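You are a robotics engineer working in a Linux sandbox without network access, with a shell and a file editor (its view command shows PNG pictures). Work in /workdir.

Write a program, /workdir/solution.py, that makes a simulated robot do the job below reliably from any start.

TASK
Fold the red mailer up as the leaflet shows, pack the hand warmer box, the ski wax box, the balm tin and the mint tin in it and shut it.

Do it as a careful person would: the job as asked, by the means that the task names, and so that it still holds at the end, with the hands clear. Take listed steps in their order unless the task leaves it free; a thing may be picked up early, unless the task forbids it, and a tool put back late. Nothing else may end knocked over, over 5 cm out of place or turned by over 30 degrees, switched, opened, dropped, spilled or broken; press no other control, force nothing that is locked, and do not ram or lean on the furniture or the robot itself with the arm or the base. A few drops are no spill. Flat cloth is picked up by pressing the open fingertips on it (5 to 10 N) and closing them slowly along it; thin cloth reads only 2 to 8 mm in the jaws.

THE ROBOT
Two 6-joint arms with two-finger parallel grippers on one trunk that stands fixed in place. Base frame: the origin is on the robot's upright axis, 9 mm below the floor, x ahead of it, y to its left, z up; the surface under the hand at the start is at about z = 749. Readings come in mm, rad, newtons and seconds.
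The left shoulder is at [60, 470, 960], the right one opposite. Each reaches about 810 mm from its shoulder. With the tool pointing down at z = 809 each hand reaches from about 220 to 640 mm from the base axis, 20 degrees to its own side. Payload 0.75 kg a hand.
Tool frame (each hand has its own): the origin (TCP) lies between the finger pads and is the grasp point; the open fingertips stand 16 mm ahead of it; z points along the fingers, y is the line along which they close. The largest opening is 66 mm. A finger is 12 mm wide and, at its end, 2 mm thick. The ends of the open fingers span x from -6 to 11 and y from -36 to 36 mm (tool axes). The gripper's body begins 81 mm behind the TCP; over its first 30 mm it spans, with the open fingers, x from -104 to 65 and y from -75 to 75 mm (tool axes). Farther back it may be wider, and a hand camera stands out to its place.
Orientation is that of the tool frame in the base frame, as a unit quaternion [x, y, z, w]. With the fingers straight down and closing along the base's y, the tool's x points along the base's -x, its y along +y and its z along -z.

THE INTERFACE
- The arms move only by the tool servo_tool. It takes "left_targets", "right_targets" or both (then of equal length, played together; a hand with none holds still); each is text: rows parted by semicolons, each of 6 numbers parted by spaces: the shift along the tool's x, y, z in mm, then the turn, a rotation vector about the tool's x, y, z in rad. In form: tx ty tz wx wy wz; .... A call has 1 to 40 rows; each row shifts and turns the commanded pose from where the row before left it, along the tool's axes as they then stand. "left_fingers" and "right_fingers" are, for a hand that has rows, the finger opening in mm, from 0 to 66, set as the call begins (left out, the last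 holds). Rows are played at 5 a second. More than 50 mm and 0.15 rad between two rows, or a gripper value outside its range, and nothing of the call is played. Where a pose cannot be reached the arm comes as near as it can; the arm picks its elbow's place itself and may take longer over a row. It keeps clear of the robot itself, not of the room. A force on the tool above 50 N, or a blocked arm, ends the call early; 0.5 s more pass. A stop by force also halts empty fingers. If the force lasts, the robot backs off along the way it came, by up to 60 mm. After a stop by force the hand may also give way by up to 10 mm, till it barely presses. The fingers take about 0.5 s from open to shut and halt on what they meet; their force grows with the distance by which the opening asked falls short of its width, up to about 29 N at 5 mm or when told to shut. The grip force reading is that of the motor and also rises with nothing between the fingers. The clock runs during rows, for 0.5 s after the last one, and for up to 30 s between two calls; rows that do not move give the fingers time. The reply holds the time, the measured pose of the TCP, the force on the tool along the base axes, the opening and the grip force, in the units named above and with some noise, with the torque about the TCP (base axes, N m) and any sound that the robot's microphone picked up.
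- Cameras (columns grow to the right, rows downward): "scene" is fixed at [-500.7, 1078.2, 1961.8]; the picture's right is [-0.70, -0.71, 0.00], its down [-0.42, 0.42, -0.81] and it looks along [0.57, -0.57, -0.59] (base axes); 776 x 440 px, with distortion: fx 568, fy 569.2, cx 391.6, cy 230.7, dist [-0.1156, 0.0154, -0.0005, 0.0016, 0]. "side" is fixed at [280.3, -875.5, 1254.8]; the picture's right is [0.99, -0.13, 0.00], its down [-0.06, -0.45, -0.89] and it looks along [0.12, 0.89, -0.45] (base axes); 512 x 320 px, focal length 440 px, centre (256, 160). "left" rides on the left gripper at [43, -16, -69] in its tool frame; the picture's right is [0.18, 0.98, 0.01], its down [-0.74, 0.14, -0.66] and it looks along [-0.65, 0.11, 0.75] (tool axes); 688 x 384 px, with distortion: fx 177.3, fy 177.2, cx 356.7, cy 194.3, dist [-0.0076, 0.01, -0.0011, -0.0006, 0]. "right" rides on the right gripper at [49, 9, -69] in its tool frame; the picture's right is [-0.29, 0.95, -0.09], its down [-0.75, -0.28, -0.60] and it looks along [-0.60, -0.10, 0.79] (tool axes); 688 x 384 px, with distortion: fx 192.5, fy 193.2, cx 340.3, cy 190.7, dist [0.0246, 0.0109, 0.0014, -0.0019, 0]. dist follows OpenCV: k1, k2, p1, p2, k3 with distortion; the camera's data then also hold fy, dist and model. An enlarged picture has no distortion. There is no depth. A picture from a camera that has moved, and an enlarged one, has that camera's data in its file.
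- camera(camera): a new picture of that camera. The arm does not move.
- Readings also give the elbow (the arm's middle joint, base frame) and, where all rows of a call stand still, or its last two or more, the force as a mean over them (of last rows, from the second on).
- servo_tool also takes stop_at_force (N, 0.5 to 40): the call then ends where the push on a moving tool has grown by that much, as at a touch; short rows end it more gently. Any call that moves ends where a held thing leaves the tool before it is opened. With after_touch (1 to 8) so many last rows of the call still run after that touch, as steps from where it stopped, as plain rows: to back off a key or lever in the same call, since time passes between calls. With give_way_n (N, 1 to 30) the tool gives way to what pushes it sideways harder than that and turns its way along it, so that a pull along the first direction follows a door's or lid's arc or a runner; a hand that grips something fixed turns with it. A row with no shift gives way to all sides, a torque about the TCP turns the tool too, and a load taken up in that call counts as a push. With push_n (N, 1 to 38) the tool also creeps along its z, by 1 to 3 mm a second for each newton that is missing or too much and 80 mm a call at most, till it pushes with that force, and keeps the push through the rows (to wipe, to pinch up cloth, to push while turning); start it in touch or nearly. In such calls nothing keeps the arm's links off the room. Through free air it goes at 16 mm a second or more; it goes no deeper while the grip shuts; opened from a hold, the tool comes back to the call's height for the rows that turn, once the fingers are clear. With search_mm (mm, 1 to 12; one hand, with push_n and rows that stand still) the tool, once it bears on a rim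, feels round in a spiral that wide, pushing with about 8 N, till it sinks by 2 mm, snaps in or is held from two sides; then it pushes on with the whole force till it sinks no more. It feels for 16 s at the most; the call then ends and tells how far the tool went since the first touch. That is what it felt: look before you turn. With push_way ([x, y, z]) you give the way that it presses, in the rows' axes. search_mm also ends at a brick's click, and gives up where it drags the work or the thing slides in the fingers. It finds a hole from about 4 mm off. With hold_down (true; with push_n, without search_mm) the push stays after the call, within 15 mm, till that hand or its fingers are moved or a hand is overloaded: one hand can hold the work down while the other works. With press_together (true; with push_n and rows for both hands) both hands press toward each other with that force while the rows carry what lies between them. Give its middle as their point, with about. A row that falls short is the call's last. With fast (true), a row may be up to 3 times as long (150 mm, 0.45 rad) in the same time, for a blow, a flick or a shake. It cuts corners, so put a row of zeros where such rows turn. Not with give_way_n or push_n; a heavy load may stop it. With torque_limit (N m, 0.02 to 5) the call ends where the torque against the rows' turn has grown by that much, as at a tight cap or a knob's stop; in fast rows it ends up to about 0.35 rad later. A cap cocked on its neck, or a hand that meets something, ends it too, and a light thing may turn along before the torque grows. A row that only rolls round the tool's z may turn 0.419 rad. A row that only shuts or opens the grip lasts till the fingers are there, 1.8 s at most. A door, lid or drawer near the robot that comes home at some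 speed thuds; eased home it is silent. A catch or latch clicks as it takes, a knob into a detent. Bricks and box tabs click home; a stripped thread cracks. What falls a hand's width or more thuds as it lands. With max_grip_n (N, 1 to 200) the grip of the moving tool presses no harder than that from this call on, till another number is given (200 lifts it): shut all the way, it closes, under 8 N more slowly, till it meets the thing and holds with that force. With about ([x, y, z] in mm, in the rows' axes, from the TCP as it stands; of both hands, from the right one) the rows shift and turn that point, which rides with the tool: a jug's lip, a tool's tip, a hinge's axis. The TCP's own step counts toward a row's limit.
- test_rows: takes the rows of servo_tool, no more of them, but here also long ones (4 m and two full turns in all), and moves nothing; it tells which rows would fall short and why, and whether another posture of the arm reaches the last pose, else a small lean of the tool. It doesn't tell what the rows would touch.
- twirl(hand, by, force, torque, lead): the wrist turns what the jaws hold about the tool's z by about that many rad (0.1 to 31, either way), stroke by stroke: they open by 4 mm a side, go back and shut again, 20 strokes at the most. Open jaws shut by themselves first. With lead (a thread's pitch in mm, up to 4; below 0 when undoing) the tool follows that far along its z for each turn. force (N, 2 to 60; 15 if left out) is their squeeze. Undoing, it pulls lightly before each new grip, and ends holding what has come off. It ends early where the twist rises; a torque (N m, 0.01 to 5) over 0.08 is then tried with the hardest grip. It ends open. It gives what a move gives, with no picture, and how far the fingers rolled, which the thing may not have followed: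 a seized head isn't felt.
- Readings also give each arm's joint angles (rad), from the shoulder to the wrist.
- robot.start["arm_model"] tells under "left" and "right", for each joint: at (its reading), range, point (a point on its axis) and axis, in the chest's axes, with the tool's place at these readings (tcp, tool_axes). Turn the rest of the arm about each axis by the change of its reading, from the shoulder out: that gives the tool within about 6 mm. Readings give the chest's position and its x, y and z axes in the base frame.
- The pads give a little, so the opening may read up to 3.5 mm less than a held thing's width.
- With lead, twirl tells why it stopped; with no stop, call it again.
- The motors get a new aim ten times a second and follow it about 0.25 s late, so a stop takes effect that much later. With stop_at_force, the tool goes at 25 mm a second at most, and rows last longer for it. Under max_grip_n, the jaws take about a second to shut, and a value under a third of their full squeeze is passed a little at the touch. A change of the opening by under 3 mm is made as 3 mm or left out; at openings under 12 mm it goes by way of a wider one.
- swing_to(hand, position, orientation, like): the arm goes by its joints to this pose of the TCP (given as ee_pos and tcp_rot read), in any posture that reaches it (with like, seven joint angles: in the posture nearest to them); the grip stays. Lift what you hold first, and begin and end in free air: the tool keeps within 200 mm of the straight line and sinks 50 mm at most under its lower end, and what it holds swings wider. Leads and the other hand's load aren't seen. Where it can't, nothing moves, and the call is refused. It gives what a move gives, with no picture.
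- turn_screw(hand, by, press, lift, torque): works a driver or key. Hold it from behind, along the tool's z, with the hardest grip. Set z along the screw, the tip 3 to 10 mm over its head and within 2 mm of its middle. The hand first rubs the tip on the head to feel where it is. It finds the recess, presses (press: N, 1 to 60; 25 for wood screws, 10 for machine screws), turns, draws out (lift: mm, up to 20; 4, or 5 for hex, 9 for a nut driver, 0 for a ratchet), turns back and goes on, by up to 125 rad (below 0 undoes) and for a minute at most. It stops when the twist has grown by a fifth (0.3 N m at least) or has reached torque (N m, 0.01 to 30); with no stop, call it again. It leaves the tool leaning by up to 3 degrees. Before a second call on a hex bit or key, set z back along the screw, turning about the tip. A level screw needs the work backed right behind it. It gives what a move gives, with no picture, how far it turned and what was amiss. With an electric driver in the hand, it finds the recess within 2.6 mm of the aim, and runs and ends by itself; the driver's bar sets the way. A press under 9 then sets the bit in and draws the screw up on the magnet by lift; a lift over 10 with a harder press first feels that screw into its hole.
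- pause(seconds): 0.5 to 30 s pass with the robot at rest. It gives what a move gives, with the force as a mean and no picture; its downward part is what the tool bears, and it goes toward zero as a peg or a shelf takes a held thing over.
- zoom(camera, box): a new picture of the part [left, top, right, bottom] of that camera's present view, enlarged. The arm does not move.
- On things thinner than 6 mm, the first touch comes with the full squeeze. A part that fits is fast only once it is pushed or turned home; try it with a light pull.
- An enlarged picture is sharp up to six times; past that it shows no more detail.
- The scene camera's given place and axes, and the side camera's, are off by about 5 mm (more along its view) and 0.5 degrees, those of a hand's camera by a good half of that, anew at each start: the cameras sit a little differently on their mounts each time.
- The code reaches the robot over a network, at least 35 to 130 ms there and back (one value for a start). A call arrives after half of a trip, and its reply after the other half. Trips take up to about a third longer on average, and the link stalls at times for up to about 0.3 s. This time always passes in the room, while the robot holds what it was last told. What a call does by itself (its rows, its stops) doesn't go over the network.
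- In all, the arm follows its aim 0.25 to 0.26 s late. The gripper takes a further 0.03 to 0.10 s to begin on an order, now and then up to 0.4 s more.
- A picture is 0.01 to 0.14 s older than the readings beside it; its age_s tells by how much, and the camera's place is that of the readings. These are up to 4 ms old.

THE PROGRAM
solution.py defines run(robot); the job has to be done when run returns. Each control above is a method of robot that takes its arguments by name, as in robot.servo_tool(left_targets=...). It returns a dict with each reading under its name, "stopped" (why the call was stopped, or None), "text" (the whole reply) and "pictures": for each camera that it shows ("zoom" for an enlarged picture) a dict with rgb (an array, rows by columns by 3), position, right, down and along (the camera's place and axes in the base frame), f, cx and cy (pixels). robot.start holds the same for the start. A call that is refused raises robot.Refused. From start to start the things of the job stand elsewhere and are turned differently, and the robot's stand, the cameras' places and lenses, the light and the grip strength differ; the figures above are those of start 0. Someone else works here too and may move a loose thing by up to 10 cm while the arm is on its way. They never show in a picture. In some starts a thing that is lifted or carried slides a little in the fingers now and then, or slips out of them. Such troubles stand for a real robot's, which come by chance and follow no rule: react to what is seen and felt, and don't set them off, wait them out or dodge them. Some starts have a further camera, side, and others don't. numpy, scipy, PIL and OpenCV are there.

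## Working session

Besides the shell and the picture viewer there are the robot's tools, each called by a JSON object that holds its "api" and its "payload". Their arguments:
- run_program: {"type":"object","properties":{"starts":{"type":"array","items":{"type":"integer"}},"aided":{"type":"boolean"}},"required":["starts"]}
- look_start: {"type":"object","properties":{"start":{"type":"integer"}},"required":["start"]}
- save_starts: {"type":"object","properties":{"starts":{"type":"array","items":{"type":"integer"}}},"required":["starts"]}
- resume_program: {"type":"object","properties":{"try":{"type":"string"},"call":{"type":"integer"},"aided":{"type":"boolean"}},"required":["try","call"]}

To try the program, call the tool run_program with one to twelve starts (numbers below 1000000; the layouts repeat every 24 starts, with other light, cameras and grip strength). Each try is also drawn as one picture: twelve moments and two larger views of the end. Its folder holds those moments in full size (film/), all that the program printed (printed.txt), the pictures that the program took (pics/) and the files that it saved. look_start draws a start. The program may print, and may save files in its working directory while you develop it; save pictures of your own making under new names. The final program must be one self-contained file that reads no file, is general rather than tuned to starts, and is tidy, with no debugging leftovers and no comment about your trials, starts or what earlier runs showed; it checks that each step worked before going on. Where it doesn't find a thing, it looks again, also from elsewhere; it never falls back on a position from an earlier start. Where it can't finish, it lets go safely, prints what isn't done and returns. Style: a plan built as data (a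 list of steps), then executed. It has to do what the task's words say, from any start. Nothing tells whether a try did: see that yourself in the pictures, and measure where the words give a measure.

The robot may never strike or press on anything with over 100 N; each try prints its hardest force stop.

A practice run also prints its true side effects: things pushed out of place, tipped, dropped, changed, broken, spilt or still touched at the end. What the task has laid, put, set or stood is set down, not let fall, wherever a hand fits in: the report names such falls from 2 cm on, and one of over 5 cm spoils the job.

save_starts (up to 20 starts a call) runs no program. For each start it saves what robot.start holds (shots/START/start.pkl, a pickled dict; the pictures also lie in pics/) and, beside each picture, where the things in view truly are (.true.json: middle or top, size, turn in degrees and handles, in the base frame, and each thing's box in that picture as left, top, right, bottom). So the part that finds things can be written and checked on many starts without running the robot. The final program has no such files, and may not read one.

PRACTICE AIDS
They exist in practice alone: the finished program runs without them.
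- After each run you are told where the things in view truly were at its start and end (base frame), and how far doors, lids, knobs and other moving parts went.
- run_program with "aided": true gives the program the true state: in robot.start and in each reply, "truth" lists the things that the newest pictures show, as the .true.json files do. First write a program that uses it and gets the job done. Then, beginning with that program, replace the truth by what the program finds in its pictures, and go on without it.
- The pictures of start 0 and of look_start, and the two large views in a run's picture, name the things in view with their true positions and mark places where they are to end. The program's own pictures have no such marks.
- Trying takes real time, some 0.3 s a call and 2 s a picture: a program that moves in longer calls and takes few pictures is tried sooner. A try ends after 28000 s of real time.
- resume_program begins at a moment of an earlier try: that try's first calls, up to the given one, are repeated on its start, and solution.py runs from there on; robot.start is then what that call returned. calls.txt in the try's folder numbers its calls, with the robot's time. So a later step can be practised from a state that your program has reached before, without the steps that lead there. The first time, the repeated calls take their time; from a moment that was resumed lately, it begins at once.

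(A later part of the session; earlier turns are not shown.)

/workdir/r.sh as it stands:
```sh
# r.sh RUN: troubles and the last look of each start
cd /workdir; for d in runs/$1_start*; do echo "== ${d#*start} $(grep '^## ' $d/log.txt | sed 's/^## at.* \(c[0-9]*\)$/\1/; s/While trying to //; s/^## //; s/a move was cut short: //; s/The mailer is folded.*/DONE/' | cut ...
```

```bash
cd /workdir && wc -l src/* && ./r.sh 089
```

```text
   131 src/10_kin.py
   118 src/20_model.py
    74 src/25_grips.py
   108 src/30_arms.py
   239 src/35_rig.py
   119 src/40_views.py
   283 src/45_sight.py
   242 src/50_survey.py
   100 src/55_mover.py
   214 src/57_handler.py
   190 src/60_folds.py
   202 src/65_packer.py
    51 src/70_plan.py
  2071 total
== 37 pack the ski wax box: the ski wax box has been moved.;c781;DONE; | shut c1016 t1795 v141:2 cpu1 (448 -72 -113) d1,-1,0 lid=83/91 tuck=90 w+=90 w-=92/88
== 38 DONE; | shut c890 t1598 v131:2 cpu1 (448 -58 -109) d1,0,0 lid=92 tuck=90 t+=90/81 i+=90/98 w+=90 t-=90/95 
== 39 DONE; | shut c889 t1598 v126:2 cpu1 (403 6 -89) d-1,-2,0 lid=79/86 tuck=93 w+=90 t-=90/95 w-=91/151
== 40 DONE; | shut c929 t1624 v137:2 cpu1 (416 -18 -101) d0,0,0 lid=92 tuck=90 t+=90/81 i+=90/98 w+=90 w-=92
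== 41 clear the middle of the table: the hand warmer box has been moved.;c140;fold the tuck flap and the lid's wings: the mailer has no place where the arms have room.;c928;fold the tuck flap and the lid's wings: the mailer has no place where the arms have room.;c934;fold the tuck flap and the lid's wings: the mailer has no place where the arms have room.;c942;fold the tuck flap and the lid's wings: the mailer has no place where the arms have room.;c951;fold the tuck flap and the lid's wings: the mailer has no place where the arms have room.;c958;fold the tuck flap and the lid's wings: the mailer has no place where the arms have room.;c968;stop; | recover c968 t1799 v153:3 cpu4 (393 -20 -96) d0,2,0 t+=90/84 i+=90/95
== 45 shut the lid: the left arm cannot follow the move.;c847;shut the lid: the left arm cannot follow the move.;c883;DONE; | shut c974 t1781 v138:2 cpu1 (434 -33 -114) d-1,1,0 lid=92 tuck=90 w+=90 t-=90/95 w-=92/89
== 46 fold the front wall up: there is no way to shift the mailer.;c319;DONE; | shut c1027 t1829 v157:2 cpu1 (443 -54 -107) d0,0,-1 lid=92 tuck=90 t+=90/84 i+=90/96 w+=90 w-=92
== 49 pack the balm tin: the balm tin has been moved.;c675;pack the mint tin: the mint tin has not got to its place.;c736;DONE; | shut c906 t1675 v135:2 cpu1 (445 -73 -111) d0,0,0 lid=92 tuck=90 w+=90 t-=90/95 w-=92/89
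== 52 DONE; | shut c1013 t1759 v154:2 cpu1 (446 -60 -111) d1,0,-1 lid=92 tuck=90 w+=90 t-=90/95 w-=92/89
== 56 pack the hand warmer box: stopped in row 23 (left hand): the held thing left the tool.;c721;pack the hand warmer box: the hand warmer box cannot be made out.;c791;pack the hand warmer box: the hand warmer box cannot be made out.;c850;pack the hand warmer box: the hand warmer box cannot be made out.;c915;pack the hand warmer box: the left hand finds no place to look from.;c968;pack the hand warmer box: the left hand finds no place to look from.;c984;pack the hand warmer box: the left hand finds no place to look from.;c996;stop; | recover c990 t1570 v176:2 cpu1 (378 -93 -100) d1,2,1 
```

```bash
cd /workdir && cat src/57_handler* src/65_packer* src/70_plan*
```

```text
# ---------------------------------------------------------------- taking hold of the mailer and shifting it

WORK_PLACE, LEEWAY = vec(395, -25, -95), vec(25, 40, 12)      # x, y and turn of the mailer that suit both arms
MIDDLE = vec(0, 60, 0)               # of the flat blank
CRANK = 40                           # degrees by which the hand tips to lift a flat flap
SETTING = 8                          # seconds for which a crease is held, so that it springs back less
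LIFTED = 12                          # degrees from which a finger gets under a flap
RAISED = 25                          # degrees from which a hand gets round a wall

# Flaps with a free edge: a point on the crease, the way from there to the edge in degrees, and how far that is.
Flap = collections.namedtuple("Flap", "root toward length")
FLAPS = {"front ear+": Flap((90, -73), 0, 46.5), "front ear-": Flap((-90, -73), 180, 46.5),
         "back ear+": Flap((90, 73), 0, 46.5), "back ear-": Flap((-90, 73), 180, 46.5),
         "wing+": Flap((82, 169), 0, 48.7), "wing-": Flap((-82, 169), 180, 48.7), "tuck": Flap((0, 208.5), 90, 51.2)}


def from_edge(flap, by):
    return flap.root + turn(EZ, flap.toward)[:2, 0] * (flap.length - by)


class Pinch(Way):
    """A way to take a panel by its faces, with the hand set as for the first key, and to lead it through the rest:
    one leg for each key, and a last one that carries the mailer through the poses of a route. The fingertips come
    and go along the panel as it stands by itself."""

    def __init__(self, hand, folds, panel, at, toward, *keys, route=(), rolls=ROLLS):
        def grip(angles):
            return pinch_pose(angles, panel, at, toward, self.thick)

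        def along(angles, T):
            return [pose(p=tip_of(backed(grip(angles), by)) - tip_of(T)) @ T for by in (0, 35)]

        wall = [name for name in CREASES if panel.startswith("outer") and name[-1] == panel[-1] and "wing" not in name]
        self.thick, self.route = WALL if wall else CARD, route
        self.stages = [[{**folds, **keys[0]}]]
        self.folds = {crease: max(folds[crease], 0.6 * angle - 5) for crease, angle in keys[0].items()}
        for key in keys[1:]:
            self.stages.append(stages(self.stages[-1][-1], key))
            self.folds.update(key)
        (held,), *self.legs = [list(map(grip, leg)) for leg in self.stages]
        poses, after = sum(self.legs, along(folds, held)[::-1] + [held]), {**folds, **self.folds}
        scenes = [card(angles, panel, *wall) for angles in sum(self.stages, [folds, folds])]
        end, last = route[-1] if route else np.eye(4), poses[-1]
        self.legs += [[T @ last for T in route]] * bool(route)
        poses += [T @ last for T in route] + [end @ T for T in along(after, last)]
        scenes += [apply(T, scenes[-1]) for T in route] + [apply(end, card(after, panel, *wall))] * 2
        super().__init__(hand, poses, self.thick + 3, scenes, rolls=rolls)


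def by_side_wall(side, lean=25):
    """Arguments for a Pinch on a finished side wall."""
    return "outer" + TAG[side], (side * 134, -5), 90 - side * (90 + lean), {}


class Handler(Mover):
    """Takes hold of the card, and shifts the mailer to where the arms have room for the next fold."""

    def pinch(self, way, opening=26, first=True):
        """Take hold of the card. first: the other hand does not hold it."""
        if first:
            self.withdraw(OTHER[way.hand])
        self.begin([way], opening)
        if first:
            self.glance(way.hand)
        self.work({way.hand: way.poses[1:2]}, step=8)
        self.work({way.hand: [way.poses[2]] * 3}, opening=0, max_grip_n=200 if way.thick == CARD else 20)
        if not 0.3 * way.thick < self.arms[way.hand].width < way.thick + 2:
            raise Trouble("the fingers missed the card")

    def lead_on(self, way, presses=()):
        """presses: for each leg after which the crease is given time to set, the force that holds it down."""
        self.folds.update(way.folds)
        step = 4 if way.route and self.contents else 12          # a jerk would shift what lies in the mailer
        for leg, press in itertools.zip_longest(way.legs, presses):
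            self.work({way.hand: leg}, step=step, push=(0, 0, -(press or 0)))
            if press is not None:
                self.wait(SETTING)

    def let_go(self, hand, opening=26, by=35):
        arm = self.arms[hand]
        self.grip(hand, opening)
        self.move({hand: [backed(arm.true_pose(arm.aim), by)]}, step=12)

    def fold(self, way, *presses, first=True):
        self.pinch(way, first=first)
        self.lead_on(way, presses)
        self.grip(way.hand, 26)
        self.work({way.hand: way.poses[-2:]}, step=10)

    def cranking(self, flap):
        """Ways to lift a flat flap. A fingertip that bears on a crease sticks in it, so it is set well behind."""
        at = from_edge(FLAPS[flap], self.random.uniform(60, 62))
        level = [panel for panel, T in panel_poses(self.folds).items() if T[2, 2] > 0.98]
        around = card(self.folds, *level, flap, PANELS[flap][0])
        stances = [functools.partial(crank_pose, flap, at, lean) for lean in (0, 20, -20)]
        return [Way(hand, [stance(0, 66, 25), stance(0, 66), stance(CRANK, 66), stance(20, 66, 45)], 66, [around] * 4,
                    bears=(*at, 0), note=(flap, stance)) for hand in HANDS for stance in stances]

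    def crank(self, way):
        """Lift a flat flap off the table: one fingertip pins the card down, the other draws the flap's edge up."""
        hand, (flap, stance) = way.hand, way.note
        arm, least = self.arms[hand], FLAPS[flap].length + 0.5
        push = self.box[:3, :3] @ np.cross(PANELS[flap][2], EZ) - 25 * EZ
        self.withdraw(OTHER[hand])
        self.begin([way])
        self.glance(hand)
        down = stance(self.random.uniform(-1.7, -1.1), arm.width)
        self.work({hand: [raised(down, 8)]})
        self.work({hand: [down]}, step=3)
        self.work({hand: [down]}, push=push * EZ)
        self.work({hand: [down] * 5}, push=push * EZ, opening=least, max_grip_n=11)
        if arm.width > least + 1.5:
            self.folds[flap] = CRANK / 2
            tipping = [stance(s * CRANK, arm.width - (arm.width - least) * s * s / 2) for s in np.linspace(0.1, 1, 8)]
            self.work({hand: tipping}, push=push)
            self.work({hand: tipping[-1:]}, loose=True)
            self.work({hand: [stance(CRANK, 66)] * 3}, opening=66)
            self.work({hand: [stance(CRANK, 66, 10), way.poses[-1]]})
        else:
            self.work({hand: [raised(down, 25)]})
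        self.look(hand, flap)

    def standing(self, box, shape, things):
        """How well the mailer lies at this pose: clear of other things, and with its floor on the table."""
        gap = things.query(apply(box, shape), distance_upper_bound=30)[0].min()
        return min(1, (gap - 8) / 18, (self.on_table(apply(box, CARD_POINTS["floor"])) + 25) / 30)

    def routes(self, goal, sense):
        """Rows of poses by which the mailer gets to a pose without brushing anything, turning in this sense."""
        shape, things = card(self.folds)[::2], cKDTree(self.things)
        first, last = [np.r_[apply(T, MIDDLE)[:2], heading(T)] for T in (self.box, goal)]
        last[2] = first[2] + sense * ((sense * (last[2] - first[2]) + 30) % 360 - 30)
        need = min(0.3, self.standing(self.box, shape, things) - 0.25)
        for k in range(120):
            via = (first + last) / 2 + self.random.normal(size=3) * (8, 8, 2) * min(k, 12)
            route = [self.placed(*at) @ pose(p=-MIDDLE) for a, b in ((first, via), (via, last))
                     for at in np.linspace(a, b, 2 + int(np.linalg.norm((a - b) * (1, 1, 3)) / 25))[1:]]
            if all(self.standing(T, shape, things) > need for T in route):
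                yield route

    def holds(self, flaps):
        """How the mailer can be held as it is folded now, or by these flaps: arguments for a Pinch."""
        if "inner-" in self.fast:
            return [by_side_wall(side, lean) for side in TAG for lean in (25, 40)]
        front = self.folds["front"]
        by_front = [("front", (x, -91), skew - 90, {"front": max(50, front)})
                    for x in (30, -30) for skew in (0, 35, -35)]
        by_flap = [(name, from_edge(FLAPS[name], 16), FLAPS[name].toward + skew, {name: max(50, self.folds[name])})
                   for name in flaps for skew in (0, 35, -35)]
        return by_front if front > 55 else by_flap + [(*hold, {"front": 90}) for hold in by_front if front > RAISED]

    def shifting(self, routes, flaps):
        """A way to slide the mailer along one of these routes or, if no arm can go that far, a part of it; or None."""
        for share, route in itertools.product((1, 0.6, 0.3), routes):
            route = [inv(self.box) @ T for T in route[:math.ceil(share * len(route))]]
            ways = [Pinch(hand, self.folds, *hold, route=[raised(T, 3) for T in route] + route[-1:])
                    for hold in self.holds(flaps) for hand in HANDS]
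            way = self.rate(ways, self.box, 0.2 * share)[1]
            if way:
                return way
        return None

    def shift(self, goal):
        """Slide the mailer to a pose by a flap; where none is to be had, lift one."""
        sense = math.copysign(1, heading(inv(self.box) @ goal))
        for _ in range(12):
            routes = list(itertools.islice(self.routes(goal, sense), 10))
            way = self.shifting(routes, [flap for flap in FLAPS if self.folds[flap] > LIFTED])
            if way:
                end = self.box @ way.route[-1]
                self.fold(way)
                self.box = end
                self.look(way.hand, *way.folds)
                if np.allclose(end, goal):
                    return
                continue
            flat = [flap for flap in FLAPS if self.folds[flap] <= LIFTED
                    and self.folds["front" if "front" in flap else "back"] < RAISED]
            cranks = filter(None, (self.rate(self.cranking(flap), self.box, 0.15)[1] for flap in flat))
            way = next((way for way in cranks if self.shifting(routes, way.note[:1])), None)
            if way:
                self.crank(way)
            else:
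                sense = -sense
        raise NoWay("there is no way to shift the mailer")

    def arrange(self, choices):
        """See that the mailer lies where the arms have room for a move. choices gives, for each part of the move,
        the ways to do it; the best way for each part is returned."""
        def merit(at, least):
            box = self.placed(*at)
            worst = min(0.8, self.standing(box, shape, things))
            for ways in parts:
                if worst > least:
                    worst = min(worst, self.rate(ways, box, least)[0])
            return worst

        for enough in (0.45, 0.25, 0.1, 0):
            parts, shape, things, place = choices(), card(self.folds)[::2], cKDTree(self.things), self.unknowns()[PLACE]
            now = merit(place, -2)
            best = now - 0.2
            for k in range(400 * (now < enough)):
                at = (self.random.normal(WORK_PLACE, LEEWAY * (0.3 + k / 80)) if k < 240 and k % 4 < 3
                      else self.random.normal(place, LEEWAY / 3))
                detour = 0.04 * np.linalg.norm((at - WORK_PLACE) / LEEWAY)
                found = merit(at, best + detour) - detour
                if found > best + 1e-6:
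                    best, place = found, at
            if now > 0 and best < now + 0.05:
                return [self.rate(ways, self.box)[1] for ways in parts]
            if merit(place, 0) <= 0:
                break
            self.shift(self.placed(*place))
        raise NoWay("the mailer has no place where the arms have room")
# ---------------------------------------------------------------- packing and shutting

# The shut fingers lie on edge across the left wall; a flat fingertip would get caught in its creases.
ON_WALL = tool_at((-90, 1, 66), turn(EZ, 25) @ turn(EY, 26) @ -EX, turn(EZ, 25) @ EY)
HOLDING_DOWN = Way("left", [raised(backed(ON_WALL, 30), 10), raised(ON_WALL, 9), ON_WALL], 0)


class Packer(Folder):
    """The moves that fill the tray and shut its lid."""

    def __init__(self, robot):
        super().__init__(robot)
        self.pressed_home = False    # whether the lid was felt to go right down

    def in_the_way(self):
        return [good for good in self.goods
                if good.seat is None and np.abs(apply(good.pose, good.points())[:, 1]).min() < WORK_WIDTH]

    def clear_table(self):
        for good in sorted(self.in_the_way(), key=lambda good: -abs(good.pose[1, 3])):
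            self.spot(good)
            try:
                self.park(good)
            except NoWay:
                continue

    def pack(self, good, side, under=None):
        """Lay a thing in one half of the tray, lengthwise from front to back. A long one is slid against the back
        wall, so that the tuck flap has room in front of it."""
        self.spot(good)
        if np.all(np.abs(apply(inv(self.box), good.pose[:3, 3])[:2]) < (80, 45)):
            return self.note_packed(good, inv(self.box) @ good.pose)
        rear = 52 - good.size[1] / 2
        x, y, z = (under.seat[0, 3], 6, CARD + Good.height) if under else (side * (53.5 - good.size[0] / 2), rear, CARD)
        hand, down = HANDS[int(good.pose[1, 3] < 0)], min(y, max(0.5, rear - 7))
        route = [pose(p=at) for at in ((-SIDE[hand] * 215, -25, LIFT), (-SIDE[hand] * 160, -25, 72), (x, -10, 72),
                                       (x, down, 72), (x, down, z + 8), (x, y, z + 3), (x, y, z))]
        self.arrange(lambda: [[Way(hand, [grasp(T, 21) for T in route], 60, rolls=ROLLS[:1])]])
        self.mind_things(but=good)
        way = self.rate(self.carrying_ways(good, self.box @ route, (22, 27), rolls=ROLLS[:1]), BASE)[1]
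        if way is None:
            return self.fetch(good)
        self.carry(good, way, exactly=True)
        self.note_packed(good, route[-1])
        self.look(hand)
        if np.linalg.norm((self.box @ good.seat - way.note[-1])[:3, 3]) > 15:
            good.pose, good.seat = raised(way.note[-1], -z), None
            self.contents.pop()
            raise Trouble("the mailer has moved while the %s was put in" % good.name)

    def note_packed(self, good, seat):
        good.pose, good.seat = None, seat
        self.contents.append(apply(seat, good.points()))
        self.mind_things()

    def fold_flaps(self):
        """Fold the tuck flap and the lid's wings in, each while the other hand holds a wing."""
        def by_wing(side):
            wing = "wing" + TAG[side]
            return Pinch(WORKER[side], self.folds, wing, (side * 114, 172), 90 - side * 55, {}, {wing: 112}, {wing: 60},
                         rolls=[ROLLS[side < 0]])

        right, left = by_wing(1), by_wing(-1)
        tuck = Pinch("left", self.folds, "tuck", (-58, 240), 158, {}, {"tuck": 116}, {"tuck": 64})
        self.arrange(lambda: [[right], [left], [tuck]])
        self.pinch(right)
        if self.folds["tuck"] < 40:
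            self.fold(tuck, first=False)
        self.pinch(left, first=False)
        self.lead_on(left)
        self.lead_on(right)
        for hand in HANDS:
            self.let_go(hand)
        self.look("right", "tuck", "wing+", "wing-")

    def is_tucked(self):
        return self.folds["lid"] > 64 and self.folds["lid"] + self.folds["tuck"] > 155

    def closing(self):
        """A way to shut the lid with one fingertip on it and one on the tuck flap, near the wall that is held down;
        its note holds, for each pose, the lid's angle and the opening."""
        def astride(lid, tuck, out=35, opening=None, slope=None):
            folds = {**self.folds, "lid": max(lid, self.folds["lid"] - 1), "tuck": tuck}
            on_tuck = outside_point(folds, "tuck", (-40, 208.5 + out))
            on_lid = outside_point(folds, "lid", (-40, 175.5))
            across = unit(on_tuck - on_lid) if slope is None else turn(EX, slope) @ -EY
            opening = opening or np.linalg.norm(on_tuck - on_lid)
            return tool_at(on_lid + across * opening / 2, np.cross(across, EX) + 0.35 * EX, across), (lid, opening)

        tuck = max(50, self.folds["tuck"])
        folding = ((43, tuck), (44, tuck + 12), (45, 90), (47, 105), (51, 122), (59, 123), (65, 118), (72, 107, 27),
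                   (73, 90, 35, 40, 14))
        lowering = (78, 90, 35, 60, 2), (84, 90, 35, 60, 0), (90, 90, 35, 60, 0)
        poses, note = zip(*(astride(*key) for key in folding * (not self.is_tucked()) + lowering))
        return Way("right", [backed(poses[0], 35), *poses], note[0][1], [NOTHING] * 2, note=note)

    def hold_down(self):
        self.begin([HOLDING_DOWN])
        self.work({"left": HOLDING_DOWN.poses[1:]}, step=5)
        self.work({"left": HOLDING_DOWN.poses[2:]}, push=(0, 0, -15))

    def tuck_wings(self):
        """Lower the lid with its wings held in, till the side walls keep them. The left hand goes on holding it."""
        def poked(folds, off=0):
            """The finger's flank meets the wing's edge; a push on its face would spin the mailer."""
            R = turn(EZ, -50)
            return tool_at(outside_point(folds, "wing+", (116, 169), 2.5 + off), R @ (0.8, 0, 0.6), R @ EY)

        def choices():
            keys = ({}, {"wing-": 85, "wing+": self.folds["wing+"] + 6}, {"wing-": 100, "wing+": 78},
                    {"wing-": 96, "wing+": 108}, {"lid": 43}, {"wing-": 92, "wing+": 90})
            pins = [Pinch("left", self.folds, "wing-", (-121, 177), toward, *keys, rolls=ROLLS[1:])
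                    for toward in (122, 126, 130)]
            between = sum(pins[0].stages, [])
            behind = poked({**self.folds, "wing+": self.folds["wing+"] - 15}, 12)
            pokes = [behind, *map(poked, between), poked(between[-1], 40)]
            return [pins, [Way("right", pokes, 0, rolls=ROLLS[:1])], [self.closing()], [HOLDING_DOWN]]

        pin, poke, *_ = self.arrange(choices)
        self.pinch(pin, 22)
        self.grip("right", 0)
        self.begin([poke])
        self.work({"left": pin.poses[2:-2], "right": poke.poses[1:-1]}, step=6, loose=True)
        if self.arms["left"].lag()[2] > 10:
            self.work({"left": pin.poses[-3:1:-1], "right": poke.poses[-2:0:-1]}, step=6, loose=True)
            raise Trouble("the lid's wings have not gone in")
        self.work({"right": poke.poses[-1:]}, loose=True)
        self.folds.update(pin.folds)

    def reopen(self):
        """Bend a half shut lid right back, so that it stays open and its tuck flap can be swung in anew."""
        keys = {}, {"lid": -14, "tuck": 52}, {"lid": -2}
        way, _ = self.arrange(lambda: [[Pinch("right", self.folds, "tuck", (60, 238), toward, *keys)
                                        for toward in (10, -5, -20)], [HOLDING_DOWN]])
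        self.pinch(way)
        self.hold_down()
        self.lead_on(way, [0])
        self.work({"left": [HOLDING_DOWN.poses[1], pose(p=(-45, -35, 15)) @ ON_WALL]}, step=8)
        self.let_go("right")
        self.folds.update({"wing+": 60, "wing-": 60})
        self.look("right", "lid", "tuck", "wing+", "wing-")

    def lower_lid(self, close):
        """Where the lid stays behind, press harder; where that does not help, the tuck flap stands on the front wall
        and is squeezed farther in."""
        press = squeeze = 0
        for T, (lid, opening) in zip(close.poses[1:], close.note):
            for attempt in range(4):
                self.work({"right": [T]}, push=(0, 0, -press), opening=opening - squeeze * (lid < 70), step=6,
                          loose=True, max_grip_n=15)
                lag = self.arms["right"].lag()[2]
                if lid < 55 or lag < 2 + attempt:
                    break
                press, squeeze = min(press + 0.4 * lag, 8), max(squeeze, 4 * min(attempt, 2))

    def shut(self):
        """Bend the tuck flap in behind the front wall and press the lid down."""
        is_open = self.folds["lid"] < 30
        if is_open:
            self.tuck_wings()
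        elif self.is_tucked():
            self.withdraw("left")
        else:
            return self.reopen()
        close = self.begin([self.closing()])
        self.work({"right": close.poses[1:2]}, step=6)
        if is_open:
            self.let_go("left", 12, 25)
            self.move({"left": [pose(p=self.box[:3, :3] @ (-50, 0, 20)) @ self.arms["left"].true_pose()]})
        self.hold_down()
        self.lower_lid(close)
        self.work({"right": [close.poses[-1]] * 2}, push=(0, 0, -8))
        short = self.arms["right"].lag()[2]
        self.pressed_home = short < 7
        self.folds.update({"lid": 91 if self.pressed_home else 91 - short, "tuck": 90})
        self.work({"left": HOLDING_DOWN.poses[::-1]}, step=8)
        self.wait(SETTING)
        self.work({"right": [raised(close.poses[-1], 60)]})
        self.look("right", "lid", "tuck", "wing+", "wing-")

    def release(self):
        """Open each hand that is at work and draw it back."""
        for hand, arm in self.arms.items():
            around = np.vstack([self.card_points(), self.things])
            if self.clearance(hand, arm.q, arm.width, around) < 15:
                with contextlib.suppress(Trouble):
                    self.swing(hand, arm.q)
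                    self.grip(hand, min(66, arm.width + 18))
                T = arm.true_pose()
                for away in (backed(T, 60), raised(backed(T, 35), 25), raised(T, 50), backed(T, 25)):
                    with contextlib.suppress(Trouble):
                        self.swing(hand, arm.q)
                        self.move({hand: [away]}, step=10, loose=True)
                        break

    def recover(self):
        """After a move has failed: let go and see how things stand."""
        if self.unsure is not None:
            self.release()
            self.mind_things()
            with contextlib.suppress(Trouble):
                self.look("right", *CREASES)
# ---------------------------------------------------------------- the plan

Step = collections.namedtuple("Step", "what move done")
ROUNDS = 7                           # a step's move is repeated till the step is done, at most so often


def make_plan(p):
    def folded(least, *creases):
        return lambda: min(p.folds[crease] for crease in creases) >= least

    def packing(good, side, under=None):
        return Step("pack the " + good.name, lambda: p.pack(good, side, under), lambda: good.seat is not None)

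    warmer, wax, balm, mint = p.goods
    return [
        Step("find the mailer and the things to pack", p.survey, lambda: p.unsure is not None),
        Step("clear the middle of the table", p.clear_table, lambda: not p.in_the_way()),
        Step("fold the front wall up", p.raise_front, lambda: p.folds["front"] >= 90 - 8 * p.flattened),
        Step("fold the back wall up", p.raise_back, folded(54, "back")),
        Step("fold the left ears in", lambda: p.fold_ears(-1), folded(55, *ears(-1))),
        Step("fold the right ears in", lambda: p.fold_ears(1), folded(55, *ears(1))),
        Step("raise the right side wall and roll it in", lambda: p.roll_side(1), lambda: "inner+" in p.fast),
        Step("raise the left side wall and roll it in", lambda: p.roll_side(-1), lambda: "inner-" in p.fast),
        packing(warmer, -1),
        packing(wax, 1),
        packing(balm, -1, warmer),
        packing(mint, 1, wax),
        Step("fold the tuck flap and the lid's wings", p.fold_flaps, folded(40, "tuck", "wing+", "wing-")),
        Step("shut the lid", p.shut, lambda: p.pressed_home and p.folds["lid"] > 78),
    ]


def run(robot):
    packer = Packer(robot)
    plan = make_plan(packer)
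    for k, step in enumerate(plan):
        for _ in range(ROUNDS):
            if not step.done() and not packer.lost:
                try:
                    step.move()
                except Trouble as trouble:
                    print("While trying to %s: %s." % (step.what, trouble))
                    packer.recover()
        if not step.done() or packer.lost:
            print("Not done: " + "; ".join(step.what for step in plan[k:]) + ".")
            break
    else:
        print("The mailer is folded, packed and shut.")
    for hand in HANDS:
        with contextlib.suppress(Trouble):
            packer.withdraw(hand)
```

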